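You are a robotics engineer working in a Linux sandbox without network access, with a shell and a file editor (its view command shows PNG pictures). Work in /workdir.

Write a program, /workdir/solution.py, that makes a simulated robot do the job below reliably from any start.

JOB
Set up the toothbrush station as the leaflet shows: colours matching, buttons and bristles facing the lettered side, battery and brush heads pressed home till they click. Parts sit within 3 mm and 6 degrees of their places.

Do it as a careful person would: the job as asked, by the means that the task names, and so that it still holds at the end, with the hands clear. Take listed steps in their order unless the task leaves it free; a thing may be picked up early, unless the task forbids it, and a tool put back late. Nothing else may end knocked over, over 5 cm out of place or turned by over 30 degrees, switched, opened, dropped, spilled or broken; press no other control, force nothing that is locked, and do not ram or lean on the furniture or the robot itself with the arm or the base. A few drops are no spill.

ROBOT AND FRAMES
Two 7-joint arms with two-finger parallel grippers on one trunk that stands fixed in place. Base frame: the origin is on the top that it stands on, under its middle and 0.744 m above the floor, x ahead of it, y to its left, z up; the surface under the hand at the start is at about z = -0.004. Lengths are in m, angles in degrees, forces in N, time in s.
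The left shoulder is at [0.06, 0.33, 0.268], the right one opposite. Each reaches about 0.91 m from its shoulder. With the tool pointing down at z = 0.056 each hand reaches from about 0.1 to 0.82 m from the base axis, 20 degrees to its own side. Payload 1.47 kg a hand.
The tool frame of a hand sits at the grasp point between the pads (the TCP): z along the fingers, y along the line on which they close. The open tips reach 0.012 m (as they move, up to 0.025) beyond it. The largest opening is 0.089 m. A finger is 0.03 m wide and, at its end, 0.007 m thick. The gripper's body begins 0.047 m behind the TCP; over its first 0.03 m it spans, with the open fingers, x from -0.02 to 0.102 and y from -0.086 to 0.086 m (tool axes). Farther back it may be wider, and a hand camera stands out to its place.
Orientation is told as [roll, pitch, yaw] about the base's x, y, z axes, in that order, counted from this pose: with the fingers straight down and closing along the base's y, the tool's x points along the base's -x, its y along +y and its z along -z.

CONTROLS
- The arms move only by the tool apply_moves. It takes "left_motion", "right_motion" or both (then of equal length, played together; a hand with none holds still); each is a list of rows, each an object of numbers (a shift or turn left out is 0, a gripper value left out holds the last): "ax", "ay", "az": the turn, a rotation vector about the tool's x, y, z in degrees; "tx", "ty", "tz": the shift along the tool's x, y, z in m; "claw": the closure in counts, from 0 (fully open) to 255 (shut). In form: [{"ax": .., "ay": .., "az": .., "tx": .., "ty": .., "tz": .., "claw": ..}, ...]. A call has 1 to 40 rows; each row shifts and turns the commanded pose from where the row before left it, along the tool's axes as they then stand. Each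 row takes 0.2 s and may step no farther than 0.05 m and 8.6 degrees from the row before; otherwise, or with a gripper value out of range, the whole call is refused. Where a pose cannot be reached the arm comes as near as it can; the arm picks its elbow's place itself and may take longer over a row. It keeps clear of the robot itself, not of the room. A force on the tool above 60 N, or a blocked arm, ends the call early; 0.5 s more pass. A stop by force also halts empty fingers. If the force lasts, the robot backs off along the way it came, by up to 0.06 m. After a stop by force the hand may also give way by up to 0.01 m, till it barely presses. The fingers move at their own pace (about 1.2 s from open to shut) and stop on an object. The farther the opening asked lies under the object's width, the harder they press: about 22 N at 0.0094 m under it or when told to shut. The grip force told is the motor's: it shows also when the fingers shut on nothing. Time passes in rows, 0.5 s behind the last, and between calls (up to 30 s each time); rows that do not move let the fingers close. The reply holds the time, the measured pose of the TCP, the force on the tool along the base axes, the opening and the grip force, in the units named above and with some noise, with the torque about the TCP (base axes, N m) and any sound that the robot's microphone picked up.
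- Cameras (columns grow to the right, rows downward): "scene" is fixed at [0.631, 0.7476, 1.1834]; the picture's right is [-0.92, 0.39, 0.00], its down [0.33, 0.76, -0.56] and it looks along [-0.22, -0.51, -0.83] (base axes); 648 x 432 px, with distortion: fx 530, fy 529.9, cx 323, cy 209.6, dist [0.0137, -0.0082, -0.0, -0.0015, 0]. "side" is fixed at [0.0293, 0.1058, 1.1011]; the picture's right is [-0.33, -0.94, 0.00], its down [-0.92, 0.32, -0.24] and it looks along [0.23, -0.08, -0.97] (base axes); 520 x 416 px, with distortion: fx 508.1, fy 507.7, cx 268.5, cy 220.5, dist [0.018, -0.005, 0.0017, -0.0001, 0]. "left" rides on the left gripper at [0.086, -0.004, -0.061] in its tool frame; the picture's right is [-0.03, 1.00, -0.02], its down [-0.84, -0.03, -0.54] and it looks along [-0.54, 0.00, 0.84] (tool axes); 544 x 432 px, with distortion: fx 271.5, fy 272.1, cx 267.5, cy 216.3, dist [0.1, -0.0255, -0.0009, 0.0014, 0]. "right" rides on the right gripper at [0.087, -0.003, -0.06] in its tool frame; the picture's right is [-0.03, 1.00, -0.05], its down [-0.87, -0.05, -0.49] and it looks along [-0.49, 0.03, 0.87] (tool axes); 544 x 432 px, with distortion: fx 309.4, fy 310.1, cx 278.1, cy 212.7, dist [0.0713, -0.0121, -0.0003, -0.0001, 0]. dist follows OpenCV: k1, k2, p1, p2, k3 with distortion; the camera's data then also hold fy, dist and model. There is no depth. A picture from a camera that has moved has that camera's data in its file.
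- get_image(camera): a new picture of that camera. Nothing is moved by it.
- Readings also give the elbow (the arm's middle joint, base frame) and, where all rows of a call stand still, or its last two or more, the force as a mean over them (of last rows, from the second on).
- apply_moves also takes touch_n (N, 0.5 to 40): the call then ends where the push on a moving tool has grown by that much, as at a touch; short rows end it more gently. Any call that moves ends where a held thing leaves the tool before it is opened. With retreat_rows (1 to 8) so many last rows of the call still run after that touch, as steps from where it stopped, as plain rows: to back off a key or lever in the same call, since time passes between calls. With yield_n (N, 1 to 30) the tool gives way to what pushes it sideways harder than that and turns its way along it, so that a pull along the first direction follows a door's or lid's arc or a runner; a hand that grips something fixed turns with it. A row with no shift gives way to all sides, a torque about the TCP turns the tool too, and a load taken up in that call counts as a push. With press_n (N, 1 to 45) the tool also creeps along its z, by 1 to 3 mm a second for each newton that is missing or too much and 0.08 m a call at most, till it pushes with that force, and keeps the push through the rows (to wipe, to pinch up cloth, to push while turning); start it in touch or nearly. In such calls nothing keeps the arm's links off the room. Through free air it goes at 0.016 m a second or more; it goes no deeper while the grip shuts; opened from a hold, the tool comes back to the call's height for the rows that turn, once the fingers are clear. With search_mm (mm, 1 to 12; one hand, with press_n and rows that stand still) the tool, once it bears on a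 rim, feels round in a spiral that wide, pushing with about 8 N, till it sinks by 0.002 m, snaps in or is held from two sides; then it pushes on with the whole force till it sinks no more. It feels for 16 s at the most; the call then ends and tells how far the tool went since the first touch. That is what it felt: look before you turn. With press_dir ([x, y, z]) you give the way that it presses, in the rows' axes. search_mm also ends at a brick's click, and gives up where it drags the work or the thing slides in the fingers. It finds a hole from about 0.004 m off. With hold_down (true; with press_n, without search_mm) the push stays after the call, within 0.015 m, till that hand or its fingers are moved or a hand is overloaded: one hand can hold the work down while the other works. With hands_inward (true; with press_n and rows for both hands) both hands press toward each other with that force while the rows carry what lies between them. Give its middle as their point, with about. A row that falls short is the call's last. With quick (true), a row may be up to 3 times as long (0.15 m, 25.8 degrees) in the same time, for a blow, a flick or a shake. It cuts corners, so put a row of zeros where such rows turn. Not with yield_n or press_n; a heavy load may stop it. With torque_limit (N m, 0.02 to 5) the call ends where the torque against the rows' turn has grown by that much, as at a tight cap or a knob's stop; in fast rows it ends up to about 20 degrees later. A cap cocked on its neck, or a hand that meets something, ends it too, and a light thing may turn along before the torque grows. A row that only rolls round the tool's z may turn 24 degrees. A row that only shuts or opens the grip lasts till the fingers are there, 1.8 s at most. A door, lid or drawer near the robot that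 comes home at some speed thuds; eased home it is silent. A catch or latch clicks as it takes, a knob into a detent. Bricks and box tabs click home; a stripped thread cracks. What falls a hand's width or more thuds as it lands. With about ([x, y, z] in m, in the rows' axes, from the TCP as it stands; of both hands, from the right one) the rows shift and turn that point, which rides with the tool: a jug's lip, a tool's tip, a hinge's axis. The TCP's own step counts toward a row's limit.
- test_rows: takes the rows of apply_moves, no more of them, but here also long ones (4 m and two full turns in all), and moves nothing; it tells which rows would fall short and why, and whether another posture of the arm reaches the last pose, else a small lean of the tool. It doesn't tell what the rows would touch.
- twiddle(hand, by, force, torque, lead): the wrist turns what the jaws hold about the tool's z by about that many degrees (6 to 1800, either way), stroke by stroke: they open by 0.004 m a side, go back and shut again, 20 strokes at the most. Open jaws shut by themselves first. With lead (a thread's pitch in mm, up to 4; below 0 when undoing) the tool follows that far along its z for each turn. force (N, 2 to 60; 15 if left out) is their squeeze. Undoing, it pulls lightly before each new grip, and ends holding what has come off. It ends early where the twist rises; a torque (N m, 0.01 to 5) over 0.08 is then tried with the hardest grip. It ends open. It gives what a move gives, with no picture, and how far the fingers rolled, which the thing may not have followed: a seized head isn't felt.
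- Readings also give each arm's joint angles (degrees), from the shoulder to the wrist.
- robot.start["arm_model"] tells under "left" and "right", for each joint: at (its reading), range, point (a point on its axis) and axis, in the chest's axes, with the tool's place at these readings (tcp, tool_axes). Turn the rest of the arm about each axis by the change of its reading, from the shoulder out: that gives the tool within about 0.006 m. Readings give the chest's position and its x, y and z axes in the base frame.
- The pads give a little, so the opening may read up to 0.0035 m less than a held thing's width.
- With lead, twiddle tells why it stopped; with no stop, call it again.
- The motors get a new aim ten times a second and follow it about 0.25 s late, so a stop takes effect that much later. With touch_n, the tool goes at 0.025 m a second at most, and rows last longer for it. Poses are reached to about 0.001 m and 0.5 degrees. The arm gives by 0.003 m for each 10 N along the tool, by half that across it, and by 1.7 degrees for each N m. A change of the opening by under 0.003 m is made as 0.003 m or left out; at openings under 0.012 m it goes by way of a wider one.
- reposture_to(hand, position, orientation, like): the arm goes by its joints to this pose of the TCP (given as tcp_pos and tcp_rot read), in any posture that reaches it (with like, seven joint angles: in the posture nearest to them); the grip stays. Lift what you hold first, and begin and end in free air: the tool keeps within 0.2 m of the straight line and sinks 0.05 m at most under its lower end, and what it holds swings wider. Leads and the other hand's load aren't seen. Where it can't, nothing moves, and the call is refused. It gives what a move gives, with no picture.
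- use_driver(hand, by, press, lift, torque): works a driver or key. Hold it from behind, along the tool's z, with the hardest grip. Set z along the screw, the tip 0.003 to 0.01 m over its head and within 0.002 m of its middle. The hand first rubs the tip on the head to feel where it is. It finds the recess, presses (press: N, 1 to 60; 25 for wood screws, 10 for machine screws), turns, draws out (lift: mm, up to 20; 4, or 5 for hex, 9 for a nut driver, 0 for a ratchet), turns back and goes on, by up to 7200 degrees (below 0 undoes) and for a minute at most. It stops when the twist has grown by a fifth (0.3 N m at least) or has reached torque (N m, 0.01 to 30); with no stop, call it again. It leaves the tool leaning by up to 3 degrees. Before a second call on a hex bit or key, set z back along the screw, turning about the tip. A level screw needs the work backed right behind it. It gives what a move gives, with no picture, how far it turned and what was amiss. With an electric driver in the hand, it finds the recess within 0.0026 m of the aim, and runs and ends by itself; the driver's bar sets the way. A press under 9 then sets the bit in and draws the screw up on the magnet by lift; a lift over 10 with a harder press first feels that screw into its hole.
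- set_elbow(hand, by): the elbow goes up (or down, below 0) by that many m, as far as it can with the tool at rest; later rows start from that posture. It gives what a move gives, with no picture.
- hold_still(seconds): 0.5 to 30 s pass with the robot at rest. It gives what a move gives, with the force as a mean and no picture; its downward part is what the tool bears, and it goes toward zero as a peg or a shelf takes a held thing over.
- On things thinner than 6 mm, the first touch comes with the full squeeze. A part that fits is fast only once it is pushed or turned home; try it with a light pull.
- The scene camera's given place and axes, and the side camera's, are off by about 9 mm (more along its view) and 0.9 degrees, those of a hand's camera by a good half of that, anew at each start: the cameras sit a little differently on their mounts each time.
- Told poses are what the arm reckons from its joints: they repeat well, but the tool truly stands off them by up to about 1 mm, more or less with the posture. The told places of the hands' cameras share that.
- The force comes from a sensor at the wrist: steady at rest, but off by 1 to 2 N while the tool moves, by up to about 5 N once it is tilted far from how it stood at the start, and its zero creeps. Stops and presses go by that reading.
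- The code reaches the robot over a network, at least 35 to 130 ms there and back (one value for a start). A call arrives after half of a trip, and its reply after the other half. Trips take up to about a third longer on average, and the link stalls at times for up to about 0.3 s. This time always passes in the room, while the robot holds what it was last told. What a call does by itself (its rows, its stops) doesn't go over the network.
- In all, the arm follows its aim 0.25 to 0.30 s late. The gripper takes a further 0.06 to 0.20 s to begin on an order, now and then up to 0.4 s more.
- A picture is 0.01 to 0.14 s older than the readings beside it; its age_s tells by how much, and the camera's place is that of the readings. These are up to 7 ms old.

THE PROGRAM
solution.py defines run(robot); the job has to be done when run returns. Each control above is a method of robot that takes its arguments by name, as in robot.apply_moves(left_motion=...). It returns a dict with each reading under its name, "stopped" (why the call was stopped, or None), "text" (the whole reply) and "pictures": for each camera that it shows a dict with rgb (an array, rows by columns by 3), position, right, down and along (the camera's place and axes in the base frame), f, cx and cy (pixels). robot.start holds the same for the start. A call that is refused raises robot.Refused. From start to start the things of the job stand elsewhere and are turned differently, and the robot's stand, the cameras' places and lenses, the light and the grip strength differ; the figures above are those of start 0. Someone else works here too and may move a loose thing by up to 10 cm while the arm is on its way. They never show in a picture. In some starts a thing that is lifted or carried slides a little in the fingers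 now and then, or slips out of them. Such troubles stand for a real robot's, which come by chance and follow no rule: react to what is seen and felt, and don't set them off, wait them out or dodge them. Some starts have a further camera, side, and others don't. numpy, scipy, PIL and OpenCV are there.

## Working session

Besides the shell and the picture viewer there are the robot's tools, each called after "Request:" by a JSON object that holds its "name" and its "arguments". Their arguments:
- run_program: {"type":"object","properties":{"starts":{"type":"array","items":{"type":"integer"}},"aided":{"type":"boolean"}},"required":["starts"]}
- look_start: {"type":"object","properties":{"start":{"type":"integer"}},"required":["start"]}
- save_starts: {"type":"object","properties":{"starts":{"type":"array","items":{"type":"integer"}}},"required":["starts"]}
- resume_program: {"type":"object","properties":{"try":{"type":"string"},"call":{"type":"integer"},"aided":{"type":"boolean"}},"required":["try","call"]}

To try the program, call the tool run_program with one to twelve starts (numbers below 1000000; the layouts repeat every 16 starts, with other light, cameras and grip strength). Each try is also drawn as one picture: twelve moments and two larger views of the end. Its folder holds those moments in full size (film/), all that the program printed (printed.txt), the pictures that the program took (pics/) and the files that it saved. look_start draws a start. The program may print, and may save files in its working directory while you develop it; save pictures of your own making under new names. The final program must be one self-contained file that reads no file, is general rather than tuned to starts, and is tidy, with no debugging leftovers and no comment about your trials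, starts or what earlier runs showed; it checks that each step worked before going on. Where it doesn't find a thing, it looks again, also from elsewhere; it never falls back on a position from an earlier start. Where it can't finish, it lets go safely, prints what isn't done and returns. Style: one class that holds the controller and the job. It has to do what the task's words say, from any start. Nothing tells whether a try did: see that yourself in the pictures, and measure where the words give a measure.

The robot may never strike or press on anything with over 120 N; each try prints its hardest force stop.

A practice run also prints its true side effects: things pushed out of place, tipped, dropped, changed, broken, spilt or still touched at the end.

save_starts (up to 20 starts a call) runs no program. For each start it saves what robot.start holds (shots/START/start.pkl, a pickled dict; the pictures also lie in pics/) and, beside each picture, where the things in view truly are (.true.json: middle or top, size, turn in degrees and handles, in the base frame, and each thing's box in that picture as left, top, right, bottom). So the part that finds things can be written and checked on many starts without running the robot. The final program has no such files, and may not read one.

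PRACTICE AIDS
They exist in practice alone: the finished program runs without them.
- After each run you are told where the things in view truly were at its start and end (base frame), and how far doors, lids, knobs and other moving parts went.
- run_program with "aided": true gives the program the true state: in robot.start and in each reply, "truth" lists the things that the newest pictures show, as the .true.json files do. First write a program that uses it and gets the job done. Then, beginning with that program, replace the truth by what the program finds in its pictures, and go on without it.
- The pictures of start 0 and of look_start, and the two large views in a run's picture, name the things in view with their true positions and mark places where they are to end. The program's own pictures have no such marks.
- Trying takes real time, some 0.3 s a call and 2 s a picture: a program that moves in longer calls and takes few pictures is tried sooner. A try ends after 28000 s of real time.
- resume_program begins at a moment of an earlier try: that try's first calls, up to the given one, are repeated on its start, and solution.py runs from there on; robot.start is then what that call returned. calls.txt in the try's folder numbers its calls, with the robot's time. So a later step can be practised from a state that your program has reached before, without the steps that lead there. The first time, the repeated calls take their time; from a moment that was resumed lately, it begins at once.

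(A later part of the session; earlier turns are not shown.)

```bash
cd /workdir && cat src/h_job.py | head -330
```

```text
    # ------------------------------------------------------------ choosing moves

    def skew(self, thing):
        """By how many degrees a standing part is turned against the base."""
        return heading((inverse(self.base.pose) @ thing.pose)[:3, 0])

    def seats(self, thing):
        """The poses in which a part is home; it faces midway between the base and its carrier."""
        carrier = self.things[thing.carrier]
        place = placed(self.base.pose, apply(carrier.pose, thing.seat * self.scale))
        return [place @ turn("z", np.clip(self.skew(carrier) / 2, -1.5, 1.5) + spin) for spin in thing.twins]

    def seat_of(self, thing, near):
        return max(self.seats(thing), key=lambda pose: np.sum(pose[:3, :3] * near[:3, :3]))

    def on_seat(self, thing, pose):
        """Tells whether a part with this pose stands in its seat or on its rim."""
        if pose is None or not self.things[thing.carrier].done or lean(pose) > 40:
            return False
        return np.hypot(*(pose - self.seat_of(thing, pose))[:2, 3]) < 0.006

    def by_station(self, thing, margin):
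        return (footprint(self.cloud(thing), margin) & footprint(self.cloud(self.base), 0.004)).any()

    def picks(self, thing, room):
        """The grasps for which there is room, the best first; poorer kinds only for want of good ones."""
        picks, holds = [], thing.holds
        kinds = [(0.008, 0, 0), (0.008, 0.007, 3), (0.008, -0.007, 3), (0.008, 0.012, 7), (0.008, -0.012, 7)]
        if lying := lean(thing.pose) > 45:
            length = thing.skin[:, 2].max()
            holds = length * np.array([0.55, 0.68, 0.42, 0.28, 0.5] if length > 0.06 else [0.5, 0.66])
            kinds.append((0.002, 0, 2))
        for (dip, edge, worse), (rank, hold) in itertools.product(kinds, enumerate(holds)):
            if worse and any(pick.cost < 5 for pick in picks):
                break
            options = list(grasps(thing, self.scale, hold, dip, edge))
            for width, play in itertools.product({round(grasp.width, 2) for grasp in options}, (0.018, 0.009)):
                group = [grasp for grasp in options if round(grasp.width, 2) == width]
                opening = min(group[0].width + play, WIDEST)
                costs, rolls = work_cost(room, self.hand.arm, [grasp.tool for grasp in group], opening)
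                for grasp, cost, roll in zip(group, costs, rolls):
                    blind = 1.5 * ramp(abs(grasp.spin), 25, 75) * (len(thing.twins) == 1 and not lying)
                    cost += (worse + blind + (grasp.pitch / (40 if lying else 25)) ** 2 + 0.6 * rank
                             + 14 * grasp.loss + 20 * width - 50 * (play - 0.018))
                    picks.append(altered(grasp, thing=thing, opening=opening, cost=cost, roll=roll,
                                         poses=[grasp.tool]))
            picks = self.ranked(picks)
        return picks

    def moves(self, thing, room, picks, goals):
        """Each pick paired with each goal of the part, with their cost."""
        moves = []
        for width in {round(pick.width, 3) for pick in picks}:
            group = [(pick, goal, goal @ inverse(thing.pose) @ pick.tool)
                     for pick in picks if round(pick.width, 3) == width for goal in goals]
            group = [option for option in group if points_down(option[2])]
            if group:
                costs, rolls = work_cost(room, self.hand.arm, [tool for _, _, tool in group], width + 0.009)
                moves += [altered(pick, goal=goal, poses=[pick.tool, tool],
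                                  later=2 * ramp(np.hypot(goal[0, 3], 1.5 * goal[1, 3]), 0.45, 0.65),
                                  cost=pick.cost + cost + ((roll - pick.roll) / 200) ** 2)
                          for (pick, goal, tool), cost, roll in zip(group, costs, rolls)]
        return moves

    def free_places(self, thing, room, rotation):
        """Poses on the table for a part that is tipped so, with much room and in good reach."""
        grid, shoulder = GROUND[::8, ::8].reshape(-1, 2), self.hand.arm.points[0, :2]
        grid = grid[(grid[:, 0] > 0.14) & (grid[:, 0] < 0.6) & (np.abs(grid[:, 1] - 0.64 * shoulder[1]) < 0.295)]
        free = room_left(room, np.c_[grid, np.full(len(grid), self.level + 0.015)], 0)
        merit = (free - 0.15 * np.abs(np.linalg.norm(grid - shoulder, axis=1) - 0.32)
                 - 0.08 * np.linalg.norm(grid - thing.pose[:2, 3], axis=1))
        merit[free < 0.055] = -1
        places = []
        while len(places) < 6 and merit.max() > -1:
            places.append((*grid[merit.argmax()], self.level))
            merit[np.linalg.norm(grid - places[-1][:2], axis=1) < 0.09] = -1
        return [resting(thing, turn("z", yaw) @ rotation, self.scale, place)
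                for place in places for yaw in range(0, 360, 20)]

    def home_moves(self, thing):
        """The moves of a standing part into its seat; a box goes by its broad faces."""
        if lean(thing.pose) > 45:
            return []
        room, seats = self.room(thing), self.seats(thing)
        picks = [pick for pick in self.picks(thing, room) if thing.spins != SQUARE or pick.width < 0.028]
        return self.moves(thing, room, picks[:500 // len(seats)], seats)

    def aside_moves(self, thing):
        """The moves of a part into the open, each with the cost that it leaves for later."""
        room, rotation = self.room(thing), levelled(thing)
        picks, places = self.picks(thing, room), self.free_places(thing, room, rotation)
        moves = self.moves(thing, room, picks[:10], places)
        if lean(rotation) < 45 or not picks:
            return moves
        upright = tipping(rotation[:3, 2 if lean(rotation) < 135 else 1]) @ rotation
        steep = [altered(grasp, cost=0, roll=0) for grasp in grasps(thing, self.scale, picks[0].hold)
                 if grasp.pitch in (-30, 53)]
        now, steep = ([pick for pick in group if points_down(upright @ inverse(thing.pose) @ pick.tool)]
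                      for group in (picks, steep))
        next_picks = self.moves(thing, room, steep, places)
        for move in moves:
            next_cost = min([20] + [pick.cost for pick in next_picks if pick.goal is move.goal])
            move.later = 7 + 4 * thing.shifts + next_cost
        return moves + self.moves(thing, room, now[:14], self.free_places(thing, room, upright))

    def drag_moves(self, thing):
        """The ways to draw a part toward the open, with the fingertips on top of it."""
        def openness(way):
            passage = room_left(room, upper + np.linspace(0.25, 1, 4)[:, None, None] * way, 0).min(1)
            above = room_left(room, upper.mean(0) + way + np.outer((0.01, 0.04, 0.08), UP), 0)
            return 20 * passage.clip(max=0.004).mean() + above.mean()

        room, cloud = self.room(thing), self.cloud(thing)
        upper, top = (cloud[cloud[:, 2] > z] for z in (cloud[:, 2].mean(), cloud[:, 2].max() - MM))
        way = max(np.vstack([around(np.radians(ALL_ROUND), length, 0) for length in (0.02, 0.04)]), key=openness)
        tools = [shift(*top.mean(0)) @ turn("z", heading(way)) @ tool for tool in touches()]
        costs = work_cost(room, self.hand.arm, tools, 0)[0]
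        return [Record(poses=[tool, shift(*way) @ tool], opening=0, cost=cost + ((180 - lean(tool)) / 30) ** 2)
                for tool, cost in zip(tools, costs)]

    def best_move(self, planner, thing):
        """The best move that a planner finds, or None; changes hands where that is worth it."""
        working, plans = self.hand, []
        for self.hand in sorted(self.hands.values(), key=lambda hand: hand is not working):
            change = 3 * (self.hand is not working)
            if not (plans and plans[0][0] < change) and (moves := self.ranked(planner(thing))):
                plans.append((moves[0].total + change, self.hand.name, moves))
        self.hand = working
        for _, name, moves in sorted(plans):
            self.use(name)
            if move := self.first_reachable(moves):
                return move
        return None

    def blockers(self, thing, pose):
        """The parts that leave too little room to grip a part at this pose, the uppermost first."""
        def tightness(stacks):
            away = sum(stacks, [])
            picks = self.picks(altered(thing, pose=pose), self.room(thing, *away))
            return (picks[0].cost if picks else 80) + sum(5 + 3 * other.done for other in away)

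        def reach(stack):
            return np.hypot(*(self.middle(stack[-1]) - apply(pose, thing.skin.mean(0)))[:2])

        stacks = [[top for top in self.parts if top.done and top.carrier == other.name] + [other]
                  for other in self.others(thing, self.base) if other.carrier == "base" or not other.done]
        stacks = [stack for stack in stacks if reach(stack) < 0.12 and not any(part.clicked for part in stack)
                  and not (stack[-1].name == thing.carrier and self.on_seat(thing, pose))]
        if not stacks or (now := tightness([])) < 6:
            return []
        least = tightness(stacks)
        for stack in sorted(stacks, key=reach, reverse=True):
            fewer = [other for other in stacks if other is not stack]
            if (cost := tightness(fewer) if fewer else now) < least:
                stacks, least = fewer, cost
        return sum(stacks, []) if least < now else []

    # ------------------------------------------------------------ handling parts

    def seize(self, pick):
        """Grips a part after a last look at it."""
        thing, tips = pick.thing, apply(pick.tool, UP * tip_reach(pick.width))
        rise = self.cloud(thing)[:, 2].max() - tips[2] + 0.02
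        note("PLAN", thing.name, "cost", round(pick.cost, 1), "pitch", pick.pitch, "spin", round(pick.spin), "open", round(pick.opening, 3), show(getattr(pick, "goal", None)))
        self.grip(pick.opening)
        self.travel(self.over(pick.tool, rise), [pick.tool])
        turning = 3 * (thing.twins != ALL_ROUND or lean(thing.pose) > 45)
        fit = self.fit([self.look()], thing, thing.pose, (1.5, 1.5, 0, 0, 0, turning))
        self.hand.failures.append((pick.tool, 5))  # until it has worked
        if fit.quality < 0.3:
            middle, fit.pose = self.middle(thing), thing.pose
            found_again = any(np.linalg.norm(middle - spot) < 0.005 for spot in thing.missed)
            thing.missed.append(middle)
            if not found_again or thing.merit < thing.least + DOUBT:
                raise RuntimeError(f"the {thing.name} is no longer where it was")
        tool = fit.pose @ inverse(thing.pose) @ pick.tool
        thing.pose = fit.pose
        thing.cramped |= pick.cost > 10
        if np.ptp(self.cloud(thing)[:, 2]) < 0.01:
            self.go(self.over(tool, rise - 0.008), raised(tool, 0.003), touch_n=6)
            self.lower(raised(tool, -0.006), 2.5)
            self.go(raised(self.hand.aim, 0.001 + tip_reach(pick.width) - tip_reach(pick.opening)))
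        elif not self.follow([self.over(tool, rise - 0.008), tool], touch_n=6):
            if apart(tool, self.tool())[0] > 0.003:
                fingers = apply(self.tool(), skin(hand_solids(pick.opening)[0][:2], 0.007))
                thing.bumps.append(fingers[fingers[:, 2] < fingers[:, 2].min() + 0.002])
                raise RuntimeError(f"the fingers met something beside the {thing.name}")
            self.go(raised(self.tool(), 0.001))
        self.grip(0)
        note("gripped", round(pick.width, 4), self.opening())
        if not -0.007 < self.opening() - pick.width < 0.005 or self.opening() < 0.003:
            raise RuntimeError(f"the fingers did not close on the {thing.name}")
        self.hand.failures.pop()
        thing.cramped, thing.bumps, thing.last_seen = False, [], []
        pose = inverse(placed(tool, self.tool()[:3, 3])) @ thing.pose
        pose = shift(y=-apply(pose, UP * pick.hold * self.scale)[1]) @ pose
        self.load = Record(thing=thing, pose=pose, origin=thing.pose, width=self.opening(), rise=rise)

    def take(self, pick):
        """Grips a part and lifts it clear."""
        self.seize(pick)
        thing = pick.thing
        thing.done = False
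        self.go(self.over(self.hand.aim, 0.03 + thing.entry * self.on_seat(thing, thing.pose)))

    def let_go(self, play=0.013):
        """Opens the fingers by so much and draws them up from the part."""
        load, self.load = self.load, None
        load.thing.pose, load.thing.merit = self.tool() @ load.pose, np.inf
        load.thing.last_seen, load.thing.missed = [self.middle(load.thing)], []
        self.grip(load.width + play)
        self.go(raised(self.hand.aim, load.rise))

    def lower(self, goal, force):
        """Goes slowly toward a pose, until it bears with a force, and eases off."""
        self.follow(stepped([self.hand.aim, goal], 0.0015, 1), touch_n=force)
        if self.tool()[2, 3] - self.hand.aim[2, 3] > 0.002:
            self.follow([self.tool()])

    def watch_load(self, view):
        """Sees how the load sits in the fingers; a slide counts only if it shows at the lower end."""
        load, yaw = self.load, heading(view.tool[:3, 1]) - 90
        pads, before = apply(inverse(load.pose), UP * 0.015), view.tool @ load.pose
        rolls = 3 * (load.thing.spins == ALL_ROUND != load.thing.twins)
        fit, *others = (self.fit([view], load.thing, before, (along, 0.7, down, 0, tilt, rolls), pads, yaw)
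                        for along, down, tilt in ((1, 0, 0), (0, 4, 1.5), (6, 0, 0)))
        cloud = self.cloud(altered(load.thing, pose=before))
        foot = cloud[cloud[:, 2] < cloud[:, 2].min() + 0.002].mean(0)
        for other in others:
            slide = apply(other.pose @ inverse(before), foot) - foot
            shows = np.linalg.norm(np.cross(slide, unit(foot - view.pose[:3, 3]))) > 0.0024
            if shows and slide[2] < 0.002 and other.quality > max(fit.quality + 0.13, 0.3):
                fit = other
        if fit.quality > 0.15:
            load.pose = inverse(view.tool) @ fit.pose

    def set_down(self, goal):
        """Puts the load on the table, in a given pose."""
        tool = goal @ inverse(self.load.pose)
        self.travel(raised(tool, 0.045), [tool])
        self.watch_load(self.look())
        tool = goal @ inverse(self.load.pose)
        self.follow([raised(tool, 0.035), raised(tool, 0.012)], touch_n=4)
        self.lower(raised(tool, -0.005), 2.5)
        self.let_go(max(0.013, 0.036 - self.load.width))

    def drag(self, thing, first, last):
        """Bears lightly on a part with the shut fingertips and draws it along."""
        self.grip(0)
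        self.travel(raised(first, 0.01) @ shift(z=-0.02), [first, last])
        self.hand.failures.append((first, 5))
        self.go(raised(first, 0.008), touch_n=4)
        self.lower(raised(first, -0.006), 3)
        bearing, way = raised(self.tool(), -0.0015), last @ inverse(first)
        self.follow(stepped([self.hand.aim, bearing, way @ bearing], 0.004, 1))
        thing.pose, thing.bumps = way @ thing.pose, []
        self.go(raised(self.hand.aim, 0.012), raised(self.hand.aim, 0.02) @ shift(z=-0.02))

    def set_aside(self, thing):
        """Moves a part that has just been located into the open."""
        if move := self.best_move(self.aside_moves, thing):
            self.take(move)
            thing.shifts = (thing.shifts + 1) * (lean(move.goal) > 45)
            self.set_down(move.goal)
        elif thing.cramped and (move := self.best_move(self.drag_moves, thing)):
            self.drag(thing, *move.poses)
        else:
            thing.cramped, thing.bumps = True, thing.bumps[1:]
            raise RuntimeError(f"there is no room to take the {thing.name}")

    def make_room(self, thing):
        """Sets aside what is in a part's way, and else, or before that goes back, the part itself."""
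        others = self.blockers(thing, thing.pose) or self.blockers(thing, self.seats(thing)[0])
        for other in others + [thing] * (not others or any(other.done for other in others)):
            if others and not self.on_seat(other, other.pose):
                self.locate(other)
            self.set_aside(other)

    def align(self, thing):
        """Looks at the load and at its seat; returns the pose of the tool that seats it."""
        view, carrier = self.look(), self.things[thing.carrier]
        self.watch_load(view)
        spread = (2, 2, 0, 0, 0, 0.5) if carrier is self.base else (1, 1, 0, 0, 0, 0)
        under = self.fit([view], carrier, carrier.pose, spread, thing.seat * self.scale)
        if under.quality < 0.22 and under.share > 0.1:
            self.upset = True
            raise RuntimeError(f"the seat of the {thing.name} has moved")
        carrier.pose = under.pose
        return self.seat_of(thing, view.tool @ self.load.pose) @ inverse(self.load.pose)

    def peck(self, thing, tool, offsets):
        """Lowers the load, each time a little elsewhere; tells whether it got past the rim."""
        gap = thing.entry * self.scale + 0.002
        for along, across in offsets:
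            aim = shift(*(along * np.cross(tool[:3, 1], UP) + across * tool[:3, 1]) * MM) @ tool
            self.go(raised(self.hand.aim, 0.002), raised(aim, gap + 0.003))
            self.lower(raised(aim, -0.003), 4)
            gap = self.tool()[2, 3] - tool[2, 3]
            note("GAP", thing.name, (along, across), round(gap * 1000, 1))
            if gap < thing.inside * self.scale or self.clicked:
                if gap > 0.002 and not thing.clicks:
                    self.lower(raised(self.hand.aim, -gap - 0.003), 5)
                return True
        return False

    def feel_round(self, thing, tool):
        """Bears lightly on a rim and feels round for the way in; tells whether the load sank in."""
        self.play([{"tx": 0.0}] * 8, press_n=8, search_mm=4, press_dir=(-self.hand.aim[2, :3]).tolist())
        self.arrived(self.tool())
        note("GAP2", thing.name, ((self.tool() - tool)[:3, 3] * 1000).round(1))
        return self.tool()[2, 3] - tool[2, 3] < thing.inside * self.scale or self.clicked

    def press_home(self, thing, tool):
        """Presses straight down, ever harder, till a part clicks or the tool is past a pose."""
        first, start, rest = self.hand.aim, self.tool(), self.read("wrist_force")
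        for _ in range(25):
            force = self.read("wrist_force") - rest
            if self.clicked or force[2] > FIRM or self.tool()[2, 3] < tool[2, 3] - 0.005:
                break
            aside = force[:2] * GIVE / 2 - (self.tool() - start)[:2, 3]
            aim = shift(*aside, -min((FIRM + 4 - force[2]) * GIVE, 0.003)) @ self.hand.aim
            self.play(rows_through([self.hand.aim, aim]))
            self.hand.aim = self.tool() if self.reading["stopped"] else aim
        note("PRESS", self.clicked, (self.read("wrist_force") - rest).round(), ((self.tool() - tool)[:3, 3] * 1000).round(1))
        is_home = not self.load and force[2] > FIRM and abs(self.tool()[2, 3] - tool[2, 3]) < 0.002
        thing.clicked = self.clicked or is_home
        self.follow([raised(first, self.tool()[2, 3] - first[2, 3])])

    def press_on_top(self, thing):
        """Presses a part home with the shut fingertips."""
```

```bash
cd /workdir && sed -n 330,570p src/h_job.py
```

```text
        """Presses a part home with the shut fingertips."""
        top = apply(self.seat_of(thing, thing.pose), UP * thing.skin[:, 2].max() * self.scale)
        yaw = heading(-self.hand.aim[:3, 0])
        turns = np.array(list(itertools.product((0, -90, 90, 180), (0, -15, 15))))
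        tools = [tool_pose(top, yaw + spin, pitch) @ shift(z=-tip_reach(0)) for spin, pitch in turns]
        costs = work_cost(self.room(thing), self.hand.arm, tools, 0)[0] + np.abs(turns) @ (0.01, 0.2)
        tool = tools[costs.argmin()]
        self.travel(raised(tool, 0.03), [tool])
        self.grip(0)
        self.clicked = False
        self.lower(raised(tool, -0.003), 3)
        self.press_home(thing, tool)
        self.go(raised(tool, 0.03))

    def insert(self, thing, goal):
        """Brings the load over its seat, lowers it in and presses it home if it has to click."""
        hover = thing.entry * self.scale + 0.011
        tool = goal @ inverse(self.load.pose)
        self.travel(raised(tool, hover), [tool])
        self.clicked = False
        for offsets in PECKS:
            tool = self.align(thing)
            if apart(raised(tool, hover), self.tool())[0] > 0.0025:
                self.go(raised(tool, hover))
                tool = self.align(thing)
            if self.peck(thing, tool, offsets) or (offsets is PECKS[-1] and self.feel_round(thing, tool)):
                break
            self.go(raised(self.hand.aim, 0.008), raised(tool, hover))
        else:
            self.upset = True
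            raise RuntimeError(f"the {thing.name} does not go in")
        if thing.spins == OPPOSITE and not self.clicked and self.tool()[2, 3] < tool[2, 3] + 0.001:
            self.upset = True
            raise RuntimeError(f"the {thing.name} went down beside its pin")
        if thing.clicks:
            self.press_home(thing, tool)
        self.let_go()

    def straighten(self, handle, angle):
        """Turns a seated handle back by an angle; if it has its head, it is gripped by that."""
        held = next((other for other in self.parts if other.clicked and other.carrier == handle.name), handle)
        change = handle.pose @ turn("z", -angle) @ inverse(handle.pose)
        pick = self.first_reachable(self.picks(held, self.room(held)))
        if pick is None:
            raise RuntimeError(f"there is no room to turn the {handle.name}")
        self.seize(pick)
        self.go(change @ self.hand.aim)
        handle.pose = change @ handle.pose
        self.let_go()

    def true_up(self, head):
        """Shares out between a mounted head and its handle what the head is turned amiss."""
        if abs(self.skew(head)) > 3.5:
            self.face_bristles(head)
        if abs(self.skew(head)) > 4.5:
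            handle = self.things[head.carrier]
            self.straighten(handle, (self.skew(head) + self.skew(handle)) / 2)

    # ------------------------------------------------------------ checking

    def judge(self, views, thing):
        """Finds a part on its seat in some views and tells whether it is down in it."""
        thing.done = True  # so that it is fitted along with its carrier
        self.refit(views, self.base, (2, 2, 0, 0, 0, 0.5))
        if thing.carrier != "base":
            self.refit(views, self.things[thing.carrier], (1, 1, 0, 0, 0, 0))
        seat = self.seats(thing)[0]
        first = faced([self.uncovered(view, thing, seat) for view in views], thing, seat, self.scale)
        starts = [first, raised(first, thing.entry / 3), raised(first, thing.entry)]
        starts += [seat @ turn("z", yaw) for yaw in range(30, 360, 30) if thing.spins == OPPOSITE]
        fits = [self.fit(views, thing, start, (1.5, 1.5, 2, 1, 1, 6 * (thing.twins != ALL_ROUND)))
                for start in starts]
        fit = max(fits, key=lambda fit: fit.quality + 0.05 * (fit is fits[0]))
        if fit.quality < 0.4 and not thing.clicked:
            starts = [raised(seat, 0.004) @ turn("z", toward) @ turn("y", slant) @ turn("z", -toward)
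                      for slant in (10, 20, 30) for toward in range(0, 360, 30)]
            askew = best_fit(self.fit(views, thing, start, (2, 2, 2, 5, 5, 0)) for start in starts)
            fit = askew if askew.quality > max(0.53, fit.quality + 0.2) else fit
        off = (fit.pose - seat)[:3, 3]
        note("CHECK", thing.name, round(fit.quality, 2), (off * 1000).round(1), round(lean(fit.pose), 1), round(wrap(heading(fit.pose[:3, 0]) - heading(seat[:3, 0])), 1))
        if fit.quality < 0.33:
            thing.pose = shift(*seat[:2, 3] + 0.01, self.level)
            return False
        proud = off[2] > (0.0025 if thing.clicks else 0.004)
        is_down = np.hypot(*off[:2]) < 0.0028 and lean(fit.pose) < 4 and not proud
        thing.pose = placed(squared(fit.pose), (*fit.pose[:2, 3], seat[2, 3])) if is_down else fit.pose
        return is_down

    def inspect(self, thing):
        """Looks whether a part is home, in doubt a second time; tells how far it is turned amiss."""
        views = []
        for farther in (0.0, 0.04):
            thing.pose = self.seats(thing)[0]
            views += self.close_views(thing, farther)
            thing.done = self.judge(views, thing) and thing.clicked == thing.clicks
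            if thing.clicked and not thing.done:
                thing.pose, thing.done = self.seats(thing)[0], True
            amiss = apart(thing.pose, self.seat_of(thing, thing.pose))[1]
            off_front = min(abs(wrap(heading(apply(inverse(thing.pose), view.pose[:3, 3])) + 90)) for view in views)
            allowed = 3.5 + 2.5 * ramp(off_front, 35, 50)  # from the side, a turn is seen less well
            if thing.done and (amiss < allowed or thing.spins != ALL_ROUND or len(thing.twins) > 1):
                return 0.0
        return amiss * thing.done

    def check(self, thing):
        """Inspects a part; in its seat it is turned to the front or pressed home, if need be."""
        for _ in range(2):
            amiss = self.inspect(thing)
            gap = (thing.pose - self.seats(thing)[0])[2, 3]
            if amiss:
                self.straighten(thing, self.skew(thing))
            elif thing.clicks and not thing.clicked and self.on_seat(thing, thing.pose) and gap < thing.inside:
                self.press_on_top(thing)
            else:
                return
        thing.done = self.inspect(thing) < 6 and thing.done

    def review(self):
        """Finds the station again and checks what stands loose on it."""
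        middle = apply(self.base.pose, UP * 0.03)
        self.use_nearer(middle)
        yaw = heading(-self.hand.aim[:3, 0])
        views = [self.look_at(middle, 0.38, yaw + spin, 20) for spin in (0, 60, -60)]
        self.refit(views, self.base, (6, 6, 0, 0, 0, 3), [find_base(views, self.level)])
        for thing in self.parts:
            if thing.done and thing.carrier == "base" and not thing.clicked:
                self.check(thing)
        self.upset, self.finished = False, not self.undone()

    # ------------------------------------------------------------ the job

    def free_hand(self):
        """After a step has gone wrong: puts any load down in the open and lifts the hand."""
        if self.load:
            self.go(self.over(self.hand.aim, np.clip(0.3 - self.hand.aim[2, 3], 0.001, 0.04)))
            thing, room = self.load.thing, self.room()
            thing.pose = self.hand.aim @ self.load.pose
            hold = Record(tool=self.hand.aim, width=self.load.width, cost=0, roll=self.read("joint angles")[6])
            move = self.first_reachable(
                self.moves(thing, room, [hold], self.free_places(thing, room, levelled(thing))))
            self.set_down(move.goal if move else self.load.origin)
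        else:
            self.grip(self.opening() + 0.012)
            self.follow([self.over(self.hand.aim, np.clip(0.3 - self.hand.aim[2, 3], 0.001, 0.06))])

    def recover(self, thing):
        """Finds a part that has fallen, and takes it off the station if it lies there."""
        if thing.pose is not None and self.by_station(thing, 0.12):
            self.upset = True
            if self.on_seat(thing, thing.pose):
                self.check(thing)
        if not self.on_seat(thing, thing.pose):
            self.locate(thing)
        if self.by_station(thing, 0) and not self.on_seat(thing, thing.pose):
            self.make_room(thing)
        else:
            self.dropped = None

    def move_on(self, thing):
        """Finds a part and makes the next move toward its seat."""
        if not self.on_seat(thing, thing.pose):
            self.locate(thing)
        if self.on_seat(thing, thing.pose):
            self.check(thing)
            if thing.done or not self.on_seat(thing, thing.pose):
                return
        elif thing.spins == OPPOSITE and lean(thing.pose) < 45:
            self.face_bristles(thing)
        move = self.best_move(self.home_moves, thing)
        if move is None or (move.cost > 8 and self.blockers(thing, thing.pose)):
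            self.make_room(thing)
            return
        self.take(move)
        self.insert(thing, move.goal)
        self.check(thing)
        self.upset |= not thing.done
        if thing.done and thing.spins == OPPOSITE:
            self.true_up(thing)

    def doubt(self):
        """Where steps keep failing, the sighting may be wrong: has the part sought anew."""
        for thing in [self.dropped] if self.dropped else self.undone()[:1]:
            if thing.pose is not None and not self.load and 0 < thing.merit < thing.least + 1.5 * DOUBT:
                thing.missed.append(self.middle(thing))
                thing.pose, thing.last_seen = None, []

    def undone(self):
        return [thing for thing in self.parts if not thing.done]

    def step(self):
        """Does the next thing that is to do."""
        keep_state(self)
        if self.trouble:
            self.free_hand()
            self.trouble = None
        if not self.ready:
            self.get_ready()
        elif self.dropped:
            self.recover(self.dropped)
        elif self.upset or not self.undone():
            self.review()
        else:
            self.move_on(self.undone()[0])

    def attempt(self, action):
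        try:
            action()
        except (RuntimeError, ValueError, self.robot.Refused) as trouble:
            note("TROUBLE", trouble, where())
            self.trouble = str(trouble)
            print("Setback:", self.trouble)

    def run(self):
        fewest, fruitless = len(self.parts), 0
        while not self.finished and fruitless < PATIENCE:
            self.variation = (0, 0, 1, -1, 0.5, -0.5)[fruitless % 6]
            self.attempt(self.step)
            fruitless += 1
            if self.trouble and self.ready and fruitless % 5 == 4:
                self.doubt()
            if len(self.undone()) < fewest:
                fewest, fruitless, self.guard = len(self.undone()), 0, {}
        if self.undone():
            print("Not done:", ", ".join(thing.name for thing in self.undone()), f"({self.trouble})")
        elif not self.finished:
            print(f"Not done: the last look at the station ({self.trouble})")
        if self.trouble:
            self.attempt(self.free_hand)
        self.attempt(self.park)


def run(robot):
    StationSetup(robot).run()
```

```bash
cd /workdir && sed -n 590,765p runs/041_start110/log.txt | grep -v travel | sed -E 's/ q \[[^]]*\]//; s/ +/ /g' | cut -c1-210 | awk 'NR<=112 || NR>140'
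```

```text
[536 943] . apply l 17 [0.152, -0.1157, 0.2876] [-0.3, -30.1, -146.9] F [-1.0, 0.1, -1.4] w 0.0228 
[537 950] . apply l 3 {'touch_n': 6} [0.1093, -0.1429, 0.159] [0.1, -30.2, -147.4] F [-0.8, -0.2, -1.5] w 0.0228 
[538 950] truth blue toothbrush handle [0.098, -0.149, 0.126] 2.0 1
[538 950] fit 104 blue handle [80] q 0.60 sh 0.60 d [ 0.6 -0. 0. ] [-0. -0. 0.7] [ 0.0987 -0.1503 0.0459] yaw 3.4 lean 0.2
[538 950] fit 105 blue handle [80] q 0.68 sh 0.58 d [1. 0.2 0.8] [ 0.3 -0.5 0. ] [ 0.0991 -0.15 0.0466] yaw 2.7 lean 0.3
[538 950] fit 106 blue handle [80] q 0.60 sh 0.59 d [1.8 0.8 0. ] [-0. -0. 0.7] [ 0.1 -0.1494 0.0459] yaw 3.4 lean 0.2
[538 950] fit 107 base [80] q 0.66 sh 0.18 d [-0.3 -0.9 0. ] [-0. 0. 0.2] [ 0.2019 -0.1223 -0.0086] yaw 2.8 lean 0.0
[539 951] . apply l 2 [0.1084, -0.1447, 0.1536] [0.0, -30.2, -147.8] F [-0.9, -0.2, -1.4] w 0.0224 
[540 956] . apply l 21 {'touch_n': 4} [0.1084, -0.1447, 0.1254] [0.0, -30.1, -147.8] F [-1.0, 0.1, 0.0] w 0.0224 {'stopped': "stopped in row 21 (left hand): TOUCH"}
[540 956] GAP blue handle (0, 0) -0.2
[541 957] . apply l 1 [0.1084, -0.1447, 0.1254] [0.0, -30.1, -147.8] F [-0.9, 0.1, -0.4] w 0.036 
[542 958] . apply l 2 [0.1081, -0.1448, 0.2084] [0.2, -30.1, -147.8] F [-1.0, -0.1, -0.5] w 0.036 
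[544 960] . apply l 3 [0.1135, -0.1415, 0.2717] [0.1, -30.1, -147.8] F [-0.9, -0.3, -0.5] w 0.036 
[545 962] . repos l 0 [0.2165, -0.178, 0.3054] [-0.2, -22.1, 167.7] F [-1.0, 0.3, -0.1] w 0.036 
[547 963] . apply l 2 [0.2171, -0.1782, 0.255] [-0.1, -22.1, 167.8] F [-0.6, 0.2, 0.0] w 0.036 
[548 965] . apply l 1 [0.2169, -0.1779, 0.255] [-0.2, -22.1, 167.8] F [-0.6, 0.1, -0.1] w 0.0888 
[549 965] truth blue toothbrush handle [0.098, -0.151, 0.092] 1.0 0
[550 965] test left hand would fall short: row 1 (row 1: the arm would meet the other arm; short by 0.268 m and 151.0 degrees; another posture of the arm reaches the last pose)
[551 965] test left hand would fall short: row 5, 6, 7, 8, 9, 10, 11, 12, 13, 14, 15, 16, 17, 18, 19, 20, 21, 22, 23, 24 (row 5: the arm would meet the other arm; short by 0.016 m and 8.0 degrees; another postu
[552 968] . apply l 4 [0.2369, -0.1816, 0.3599] [0.0, -21.8, 167.9] F [-0.9, 0.3, -0.1] w 0.0888 
[553 972] . repos l 0 [-0.0808, -0.1435, 0.3606] [0.0, -22.1, -2.1] F [-0.4, 0.3, 0.1] w 0.0888 
[555 974] . apply l 2 [-0.0809, -0.1432, 0.3094] [0.0, -22.1, -2.0] F [-0.6, 0.4, -0.2] w 0.0888 
[556 974] . apply l 1 {'touch_n': 6} [-0.0771, -0.1434, 0.3003] [0.0, -22.1, -2.0] F [-0.6, 0.3, 0.1] w 0.0888 
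[557 974] fit 108 base [81, 82] q 0.60 sh 0.92 d [0.7 0.9 0. ] [-0. 0. -0.2] [ 0.2026 -0.1213 -0.0086] yaw 2.6 lean 0.0
[557 974] fit 109 blue handle [81, 82] q 0.70 sh 2.00 d [ 1.3 -1.2 0.1] [0.1 0.4 4.8] [ 0.0999 -0.1512 0.0125] yaw 3.4 lean 0.4
[557 974] fit 110 blue handle [81, 82] q 0.51 sh 2.00 d [ 1.9 -1.2 -4.9] [ 0.1 -0.2 4.7] [ 0.1005 -0.1512 0.0152] yaw 3.3 lean 0.3
[557 974] fit 111 blue handle [81, 82] q 0.39 sh 2.00 d [ 1.2 -1. 0.5] [ 0.2 -0.3 5. ] [ 0.0998 -0.151 0.036 ] yaw 3.6 lean 0.3
[557 974] CHECK blue handle 0.7 [ 1.3 -1.2 0.1] 0.4 0.8
[557 974] STATE
[558 974] test left hand would fall short: row 1 (row 1: the arm would meet the robot's body; short by 0.413 m and 14.0 degrees; another posture of the arm reaches the last pose)
[559 974] test left hand would fall short: row 3, 4, 5, 6, 7, 8, 9, 10, 11, 12, 13, 14, 15, 16, 17 (row 3: the arm would meet the other arm; short by 0.03 m and 1.0 degrees; another posture of the arm reaches t
[560 978] . apply l 4 [-0.1067, -0.1417, 0.4302] [0.0, -22.1, -2.5] F [-0.6, 0.3, 0.1] w 0.0888 
[561 981] . repos l 0 [0.2453, 0.1676, 0.43] [0.0, -7.0, 3.9] F [-0.7, 0.2, 0.1] w 0.0888 
[563 982] . apply l 2 [0.2455, 0.1673, 0.3801] [0.2, -7.0, 4.0] F [-0.7, 0.2, 0.3] w 0.0888 
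[564 990] . apply l 4 {'touch_n': 6} [0.258, 0.1682, 0.2135] [0.2, -7.0, 4.4] F [-0.6, 0.3, 0.6] w 0.0888 
[568 993] . apply l 10 [0.2853, 0.1324, 0.2134] [0.0, -6.8, 74.3] F [-0.7, 0.3, 0.2] w 0.0888 
[569 993] truth lid [0.624, 0.263, 0.108] -39.0 0
[569 993] search pink handle [83, 84] 1.41 [ 0.297 0.1699 -0.0086] yaw -52.0 lean 0.0
[569 993] fit 112 green handle [83, 84] q 0.69 sh 1.77 d [-0.9 -0.3 -0. ] [-0. -0. -0.] [ 0.4238 0.2304 -0.0058] yaw -98.1 lean 0.0
[569 993] fit 113 blue collar [83, 84] q 0.62 sh 2.00 d [-0.8 -1.6 -0. ] [-0. -0. -0.] [ 0.3019 0.3614 -0.0058] yaw -0.0 lean 0.0
[569 993] fit 114 pink collar [83, 84] q 0.17 sh 2.00 d [ 0. -0.7 -0. ] [ 0. 0. -0.] [0.4173 0.3187 0.003 ] yaw 179.6 lean 90.0
[569 993] search pink collar [83, 84] 1.4 [ 0.4177 0.3155 -0.0086] yaw 0.0 lean 0.0
[569 993] fit 115 green collar [83, 84] q 0.63 sh 2.00 d [ 0.4 -0.3 0. ] [ 0. -0. -0.] [ 0.4318 0.1201 -0.0086] yaw 0.0 lean 0.0
[569 993] search blue handle's head [83, 84] 1.14 None
[570 1004] . apply l 1 [0.2853, 0.1327, 0.2132] [0.0, -6.8, 74.1] F [-0.6, 0.3, 0.1] w 0.0429 
[572 1004] PLAN pink handle cost 2.6 pitch 0 spin 15 open 0.043 [ 0.1559 -0.1474 0.0124] yaw 2.6 lean 0.0
[575 1006] . apply l 4 [0.2967, 0.1701, 0.1997] [-0.2, 0.0, 53.0] F [-0.9, 0.1, 0.3] w 0.0429 
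[576 1007] . apply l 1 {'touch_n': 6} [0.297, 0.1698, 0.1921] [-0.2, -0.2, 53.1] F [-0.6, -0.1, 0.2] w 0.0429 
[577 1007] fit 116 pink handle [85] q 0.68 sh 1.00 d [-0. 0.7 0. ] [ 0. -0. -0.4] [ 0.297 0.1705 -0.0086] yaw -52.4 lean 0.0
[579 1011] . apply l 3 {'touch_n': 6} [0.2971, 0.171, 0.114] [0.3, -0.1, 52.6] F [-0.6, -0.1, 0.3] w 0.0429 
[580 1012] . apply l 1 [0.297, 0.171, 0.114] [0.3, -0.1, 52.6] F [-0.7, 0.0, 0.4] w 0.0244 
[580 1012] gripped 0.0252 0.0244
[582 1014] . apply l 1 [0.298, 0.1705, 0.1446] [0.3, -0.1, 52.6] F [-0.6, 0.0, -1.0] w 0.0244 
[584 1019] . apply l 12 [0.2718, -0.1157, 0.3157] [0.1, 0.1, 107.4] F [-0.7, 0.1, -1.3] w 0.0244 
[585 1027] . apply l 4 {'touch_n': 6} [0.1555, -0.1468, 0.1683] [0.1, 0.1, 107.4] F [-0.5, 0.3, -1.1] w 0.0244 
[586 1027] truth pink toothbrush handle [0.154, -0.147, 0.126] 3.0 1
[586 1027] truth lid [0.633, -0.428, 0.26] -131.0 0
[586 1027] fit 117 pink handle [86] q 0.36 sh 0.73 d [ 0.4 -0.6 -0. ] [ 0. 0. -1.2] [ 0.1559 -0.148 0.0457] yaw 1.2 lean 0.1
[586 1027] fit 118 pink handle [86] q 0.41 sh 0.71 d [ 1.5 -5. 1.2] [-2.7 -0.7 0.2] [ 0.1569 -0.1524 0.0469] yaw 2.6 lean 2.9
[586 1027] fit 119 pink handle [86] q 0.36 sh 0.74 d [ 1.3 -4.6 -0. ] [ 0. 0. -0.6] [ 0.1567 -0.152 0.0457] yaw 1.8 lean 0.1
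[586 1027] fit 120 base [86] q 0.72 sh 0.56 d [0.5 0. 0. ] [ 0. -0. 0.2] [ 0.2031 -0.1213 -0.0086] yaw 2.8 lean 0.0
[587 1029] . apply l 2 [0.1558, -0.1472, 0.1625] [0.1, 0.1, 109.1] F [-0.7, 0.2, -0.9] w 0.0244 
[588 1034] . apply l 21 {'touch_n': 4} [0.1562, -0.1476, 0.1348] [0.1, 0.1, 109.2] F [-0.7, 0.4, 2.2] w 0.0244 
[588 1034] GAP pink handle (0, 0) -0.2
[589 1035] . apply l 1 [0.1562, -0.147, 0.133] [0.1, 0.1, 109.2] F [-0.6, 0.1, 0.3] w 0.0376 
[590 1036] . apply l 2 [0.1556, -0.1464, 0.2108] [0.1, 0.1, 109.2] F [-0.7, 0.3, 0.1] w 0.0376 
[593 1040] . apply l 10 [0.2828, -0.1406, 0.2823] [0.0, -6.9, 167.8] F [-0.9, -0.1, 0.4] w 0.0376 
[594 1043] . apply l 2 {'touch_n': 6} [0.2275, -0.1642, 0.2806] [0.0, -6.9, 167.6] F [-0.7, -0.1, 0.1] w 0.0376 
[595 1044] . apply l 1 [0.2276, -0.164, 0.2806] [0.0, -6.9, 167.7] F [-0.7, 0.2, 0.1] w 0.0888 
[596 1044] truth pink toothbrush handle [0.156, -0.148, 0.092] 6.0 0
[599 1049] . apply l 17 [0.2349, -0.1011, 0.2324] [0.0, 23.0, 57.8] F [-0.9, -0.1, -0.1] w 0.0888 
[600 1052] . apply l 2 {'touch_n': 6} [0.1764, -0.1137, 0.2323] [0.0, 23.0, 58.0] F [-0.9, 0.2, 0.0] w 0.0888 
[601 1052] fit 121 base [87, 88] q 0.60 sh 1.03 d [-0.3 -0.8 0. ] [ 0. -0. 0.1] [ 0.2028 -0.1221 -0.0086] yaw 2.9 lean 0.0
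[601 1052] fit 122 pink handle [87, 88] q 0.56 sh 2.00 d [ 0.3 1.1 -0.9] [-0.3 0.1 -0. ] [ 0.1566 -0.1472 0.0115] yaw -157.1 lean 0.3
[601 1052] fit 123 pink handle [87, 88] q 0.44 sh 2.00 d [ 1.2 2.1 -2.6] [-0.9 1.2 0. ] [ 0.1575 -0.1463 0.0175] yaw -157.1 lean 1.5
[601 1052] fit 124 pink handle [87, 88] q 0.31 sh 2.00 d [1.3 1.3 0.1] [-0.5 0.9 -0. ] [ 0.1576 -0.1471 0.0356] yaw -157.1 lean 1.0
[601 1052] CHECK pink handle 0.56 [ 0.3 1.1 -0.9] 0.3 -160.0
[604 1055] . apply l 4 [0.1628, -0.1137, 0.2717] [0.1, 22.8, 77.9] F [-0.9, -0.4, 0.0] w 0.0888 
[608 1059] . apply l 12 [0.2896, -0.1713, 0.3138] [0.1, -7.0, 148.0] F [-0.7, 0.6, 0.2] w 0.0888 
[609 1062] . apply l 2 {'touch_n': 6} [0.2381, -0.2, 0.3138] [0.0, -7.0, 148.0] F [-0.7, 0.3, 0.2] w 0.0888 
[610 1062] fit 125 base [87, 88, 89, 90] q 0.62 sh 2.02 d [ 0. -0.1 0. ] [ 0. -0. 0.] [ 0.2029 -0.1222 -0.0086] yaw 2.9 lean 0.0
[610 1062] fit 126 pink handle [87, 88, 89, 90] q 0.54 sh 4.00 d [-0.6 1.6 -0.8] [-0.6 -0.2 -0. ] [ 0.1558 -0.1469 0.0117] yaw -157.1 lean 0.7
[610 1062] fit 127 pink handle [87, 88, 89, 90] q 0.47 sh 4.00 d [-0.4 1.9 -7.7] [-0.8 -0. 0. ] [ 0.1559 -0.1466 0.0124] yaw -157.0 lean 0.8
[610 1062] fit 128 pink handle [87, 88, 89, 90] q 0.30 sh 4.00 d [ 2.9 2.5 -0.6] [-1.5 2.1 -0.6] [ 0.1593 -0.146 0.0348] yaw -157.7 lean 2.6
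[610 1062] CHECK pink handle 0.54 [-0.6 1.6 -0.8] 0.7 -160.0
[611 1067] . apply l 1 [0.2381, -0.2, 0.3137] [0.0, -7.0, 148.0] F [-0.8, 0.2, 0.1] w 0.0429 
[612 1067] PLAN pink handle cost 1.6 pitch -15 spin -45 open 0.043 None
[615 1071] . apply l 14 [0.1591, -0.139, 0.2202] [-0.1, -15.0, -111.9] F [-1.1, -0.1, 0.1] w 0.0429 
[616 1072] . apply l 1 {'touch_n': 6} [0.1585, -0.1406, 0.2115] [-0.2, -14.9, -112.1] F [-0.7, 0.1, 0.3] w 0.0429 
[617 1072] fit 129 pink handle [91] q 0.59 sh 1.00 d [ 1.3 -1.1 -0. ] [ 0. -0. -0.] [ 0.1571 -0.148 0.0124] yaw -157.1 lean 0.0
[619 1076] . apply l 3 {'touch_n': 6} [0.1597, -0.1419, 0.1288] [-0.2, -14.9, -112.1] F [-0.9, -0.3, -0.1] w 0.0429 
[620 1078] . apply l 1 [0.1598, -0.1419, 0.1286] [0.3, -15.0, -112.2] F [-0.9, -0.3, -0.2] w 0.0228 
[620 1078] gripped 0.0253 0.0228
[621 1082] . apply l 20 [0.1569, -0.1449, 0.1314] [-1.2, -15.6, -47.4] F [-1.4, 2.5, 4.4] w 0.0224 
[621 1082] TROUBLE the hand was stopped on its way attempt>step>move_on>check>straighten>go
[621 1082] STATE
[623 1082] . apply l 1 [0.1549, -0.146, 0.1685] [0.0, -15.3, -47.7] F [-0.7, 0.0, -1.1] w 0.0224 
[626 1086] . apply l 6 [0.1965, -0.1116, 0.3586] [0.0, -15.3, -47.7] F [-0.8, 0.1, -1.2] w 0.0224 
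[627 1086] REFUSED reposture_to it found no way there; nothing moved
[628 1086] REFUSED reposture_to it found no way there; nothing moved
[629 1086] REFUSED reposture_to it found no way there; nothing moved
[629 1086] STATE
[631 1087] . apply l 1 [0.1965, -0.1115, 0.3598] [0.0, -15.3, -47.7] F [-0.7, 0.2, -1.0] w 0.0224 
[634 1089] . apply l 3 [0.1964, -0.1116, 0.4103] [0.0, -15.4, -47.7] F [-1.1, -0.1, -0.9] w 0.0224 
[635 1089] REFUSED reposture_to it found no way there; nothing moved
[636 1089] REFUSED reposture_to it found no way there; nothing moved
[637 1089] REFUSED reposture_to it found no way there; nothing moved
[637 1089] STATE
[639 1090] . apply l 1 [0.1964, -0.1118, 0.411] [0.0, -15.3, -47.7] F [-0.8, 0.2, -1.0] w 0.0224 
[642 1092] . apply l 3 [0.1966, -0.1112, 0.4611] [0.0, -15.3, -47.7] F [-0.7, 0.4, -1.2] w 0.0224 
[643 1092] REFUSED reposture_to it found no way there; nothing moved
[644 1092] REFUSED reposture_to it found no way there; nothing moved
[679 1121] truth floss box [0.232, -0.067, 0.037] -165.0 0
[679 1121] truth sand timer [0.297, -0.051, 0.053] -179.0 0
[679 1121] truth rinse cup [0.29, -0.116, 0.051] -107.0 0
[679 1121] truth battery pack [0.117, -0.098, 0.032] 15.0 1
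[679 1121] fit 130 pink handle [92] q 0.58 sh 0.63 d [-3.3 -1.9 0. ] [ 0. 0. -0.3] [0.2569 0.0781 0.0366] yaw 167.2 lean 0.1
[679 1121] fit 131 pink handle [92] q 0.62 sh 0.64 d [-4. -2.4 -0.2] [ 1.9 -1.8 1.2] [0.2563 0.0776 0.0364] yaw 168.7 lean 2.5
[679 1121] fit 132 pink handle [92] q 0.58 sh 0.63 d [-3.6 -2. 0. ] [ 0. 0. -0.3] [0.2567 0.0779 0.0366] yaw 167.3 lean 0.1
[680 1123] . apply l 2 {'touch_n': 4} [0.2688, 0.0853, 0.1195] [0.0, -15.0, -147.4] F [-1.0, 0.1, -1.2] w 0.0224 
[681 1126] . apply l 12 {'touch_n': 2.5} [0.2695, 0.0848, 0.1084] [0.0, -14.9, -147.5] F [-1.1, -0.1, 0.3] w 0.0224 {'stopped': "stopped in row 10 (left hand): TOUCH"}
[682 1127] . apply l 1 [0.2695, 0.0848, 0.1083] [0.0, -14.9, -147.5] F [-0.9, -0.2, -0.1] w 0.0356 
[683 1128] . apply l 2 [0.2698, 0.0857, 0.1918] [0.2, -14.9, -147.4] F [-0.7, 0.0, -0.4] w 0.0356 
```

```bash
cd /workdir && grep -n -A28 "^def faced" src/*.py | cut -d- -f3- | head -50; grep -n -A26 "def close_views" src/g_seeing.py | cut -d- -f2- | head -40; grep -n -A32 "def look_at" src/g_seeing.py | cut -d- -f2- | head -50; python dev/v.py 041_110:87 041_110:88 041_110:89 041_110:90; cat dev/v.py | head -40
```

```text
src/d_search.py:109:def faced(views, thing, pose, scale):
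    """A pose that is rolled so that the thing's panel, if it has one, lies where its colour is missing."""
    for solid in (solid for solid in thing.solids if solid.form == "panel"):
        angles, votes = np.radians(np.arange(-90, 270, 2)), 0.0
        rings = apply(pose, around(angles, solid.r - MM, solid.z[1] + MM * np.c_[[-20, -7, 6]]) * scale)
        for view in views:
            facing = np.cos(angles - np.radians(heading(apply(inverse(pose), view.pose[:3, 3]))))
            low, high, above = sample(colour_map(view, solid.colour), project(view, rings)[0])
            votes += ramp(facing, 0.2, 0.7) * in_sight(view, rings).all(0) * (above - 2 * np.maximum(low, high))
        scores = (ndimage.uniform_filter1d(votes, int(np.degrees(solid.angle)) | 1, mode="wrap")
                  + 0.1 * ndimage.gaussian_filter1d(votes, 25, mode="wrap"))
        pose = pose @ turn("z", 2 * scores.argmax())
    return pose


def right_way_up(views, thing, fit, scale):
    """Of a fit and its upside-down twin, the one that the outline and the thing's mark speak for."""
    if lean(fit.pose) < 45 and not (thing.mark and thing.mark[2][2]):
        return fit
    twin = fit.pose @ shift(z=thing.length * scale) @ turn("y", 180)
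    twin = fit_pose(views, thing.solids, faced(views, thing, twin, scale), scale, (1.5, 1.5, 0, 0, 0, 1))
    return max(fit, twin, key=lambda fit: fit.quality + 4 * mark_evidence(views, thing, fit.pose, scale))


def guesses(views, thing, scale, region, rest):
    """For each place where a thing may rest: a point of it there, its vote and rough poses."""
    lying, yaws = lean(rest) > 45, range(0, 360, 30)
    if abs(rest[2, 2]) > 0.5:
        yaws = yaws[:1] if thing.spins == ALL_ROUND else yaws[:12 // len(thing.twins)]
210:    def close_views(self, thing, farther=0.0):
        """Two near views of a part, from its front if it has one; four if it fell by the station."""
        middle = self.middle(thing)
        far = 0.15 + 0.55 * thing.skin[:, 2].max() + farther
        yaw = heading(-self.hand.aim[:3, 0])
        if len(thing.twins) == 1 and lean(thing.pose) < 45:
            yaws = heading(thing.pose[:3, 1]) + np.array([-35, 35])
        elif thing.mark and thing.mark[2][2] and lean(thing.pose) > 45:
            yaws = heading(thing.pose[:3, 2]) + np.array([0, 180])
        else:
            yaws = [yaw, yaw - 60 * np.sign(self.read("joint angles")[6]) * self.hand.arm.side]
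        sights = [(wanted, 35) for wanted in sorted(yaws, key=lambda wanted: abs(wrap(wanted - yaw)))]
        if thing.fell and self.by_station(thing, 0.03) and not self.on_seat(thing, thing.pose):
            sights += [(yaws[0] + 90, 5), (np.mean(yaws) + 180, 30)]
        return [self.look_at(middle, far, wanted + 20 * self.variation, tilt, thing) for wanted, tilt in sights]

    def check_neighbours(self, views, thing):
        """Searches round a part for others that are in doubt or are no longer where they were."""
        for other in self.undone():
            found = None
            if other is not thing and other.pose is not None and apart(other.pose, thing.pose)[0] < 0.2:
                fit = self.fit(views, other, other.pose, (2, 2, 0, 0, 0, 0))
                if fit.share > 0.8 and fit.quality < 0.25:
                    found = self.search(other, views, footprint(self.cloud(other), 0.15))
            elif other is not thing and other.merit < other.least + DOUBT:
                found = self.search(other, views, footprint(self.cloud(thing), 0.15), other.merit)
            other.pose = other.pose if found is None else found
9:    def look_at(self, point, far, yaw, tilt, thing=None):
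        """A view of a point from as near to the wanted place as there is room for."""
        options = np.array(list(itertools.product(
            far + np.array([0, 0.06, 0.13, 0.22]), yaw + np.arange(-180, 180, 20),
            {tilt, max(tilt - 15, 0), max(tilt - 30, 0), tilt + 15})))
        poses = np.array([self.viewing(point, *option) for option in options])
        room = self.room()
        cost = (np.sum(((options - (far, yaw, tilt)) / (0.12, 60, 22)) ** 2, 1)
                + hand_cost(room, poses, WIDEST, 0.045) + arm_cost(room, self.hand.arm, poses)[0])
        if thing:
            eyes = (poses @ self.hand.mount)[:, None, :3, 3]
            hiding = self.room(thing, self.base, self.things[thing.carrier])
            for along in np.array([-0.5, 0, 0.5]) * thing.length * (lean(thing.pose) > 45):
                target = point + along * thing.pose[:3, 2]
                rays = target + unit(eyes - target) * np.arange(0.03, 0.2, 0.01)[:, None]
                cost += ramp(room_left(hiding, rays, 0).min(1), 0.018, 0.006)
        cost -= cost.min()
        best = self.first_reachable([Record(poses=[pose], cost=cost) for pose, cost in zip(poses, cost)])
        if best is None:
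            raise RuntimeError("there is no place to look from")
        self.travel(best.poses[0])
        self.grip(WIDEST)
        return self.look()

    def uncovered(self, view, thing, pose=None):
        """A view without the other parts: all of them, or those that may hide a part at a pose."""
        clear, eye = view.clear.copy(), view.pose[:2, 3]
        for other in self.others(thing, self.base):
            if pose is None or thing is self.base or (
                    other.name != thing.carrier
                    and np.hypot(*other.pose[:2, 3] - eye) < np.hypot(*pose[:2, 3] - eye) - 0.005):
                blank(view, clear, self.cloud(other)[other.skin[:, 2] >= other.done * other.entry], 2)
        if self.load and self.load.thing is not thing:
# viewer: python dev/v.py RUN fits 3 4 5 | views 10 11 | map 0
import sys
sys.path.insert(0,'/workdir/dev')
from core import *
def data(run):
    d=sorted(glob.glob(f'/workdir/runs/{run}'))[-1]
    return pickle.load(open(d+'/data.pkl','rb'))
def getview(D,i):
    e=D['views'][i];p=dict(e['picture']);p['rgb']=cv2.imdecode(p['rgb'],-1)
    v=make_view(p,e['hand']);v.pose=e['pose'];v.tool=e['tool'];v.truth=e['truth'];v.width=e['width'];v.index=i;v.call=e['call']
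    v.clear=np.unpackbits(e['clear'])[:v.frame.size].reshape(v.frame.shape).copy();return v
def fit_images(run,ids,size=380):
    D=data(run);ims=[];lab=[]
    for k in ids:
        f=D['fits'][k]
        for i in f['views']:
            v=getview(D,i);v.image=v.image*np.where(v.clear[...,None]>0,1,np.array([1,.85,.7],np.float32))
            box=None
            if f['name']=='base':
                x,y=project(v,apply(v.tool,UP*0.05))[0].astype(int);box=[max(x-110,0),max(y-110,0),x+110,y+80]
            ims.append(overlay(v,[([Record(**s) for s in f['solids']],f['pose'],f['scale'])],zoom=-size,pad=25,box=box));lab.append(f"{k}/{i} {f['name']} {f['quality']:.2f}")
    return ims,lab
if __name__=='__main__' and ':' in sys.argv[1]:
    ims=[];lab=[]
    for a in sys.argv[1:]:
        r,ids=a.split(':');i,l=fit_images(r.replace('_','_start'),map(int,ids.split(',')));ims+=i;lab+=l
    mosaic(ims,'/workdir/viz/v.png',cols=min(4,len(ims)),labels=lab)
elif __name__=='__main__':
    D=data(sys.argv[1]);ims=[];lab=[];mode=sys.argv[2];ids=[int(a) for a in sys.argv[3:]]
    if mode=='fits': pass
    elif mode=='views':
        mosaic([getview(D,i).image for i in ids],'/workdir/viz/v.png',cols=min(3,len(ids)),labels=ids,gain=1.3,scale=1 if len(ids)>1 else 2)
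    elif mode=='map':
        m=D['maps'][ids[0]];im=np.dstack([np.clip(m['heights'].astype(float)*600+80*(m['heights']>0),0,255)]*3).astype(np.uint8)
        for t in make_parts()+[Record(name='base',skin=skin(BASE,.005))]:
            if m['poses'][t.name] is not None: im[footprint(apply(m['poses'][t.name],t.skin*m['scale']),0.001)]=(0,255,0)
        mosaic([im.transpose(1,0,2)[::-1,::-1]],'/workdir/viz/v.png',cols=1,scale=1.6)
```

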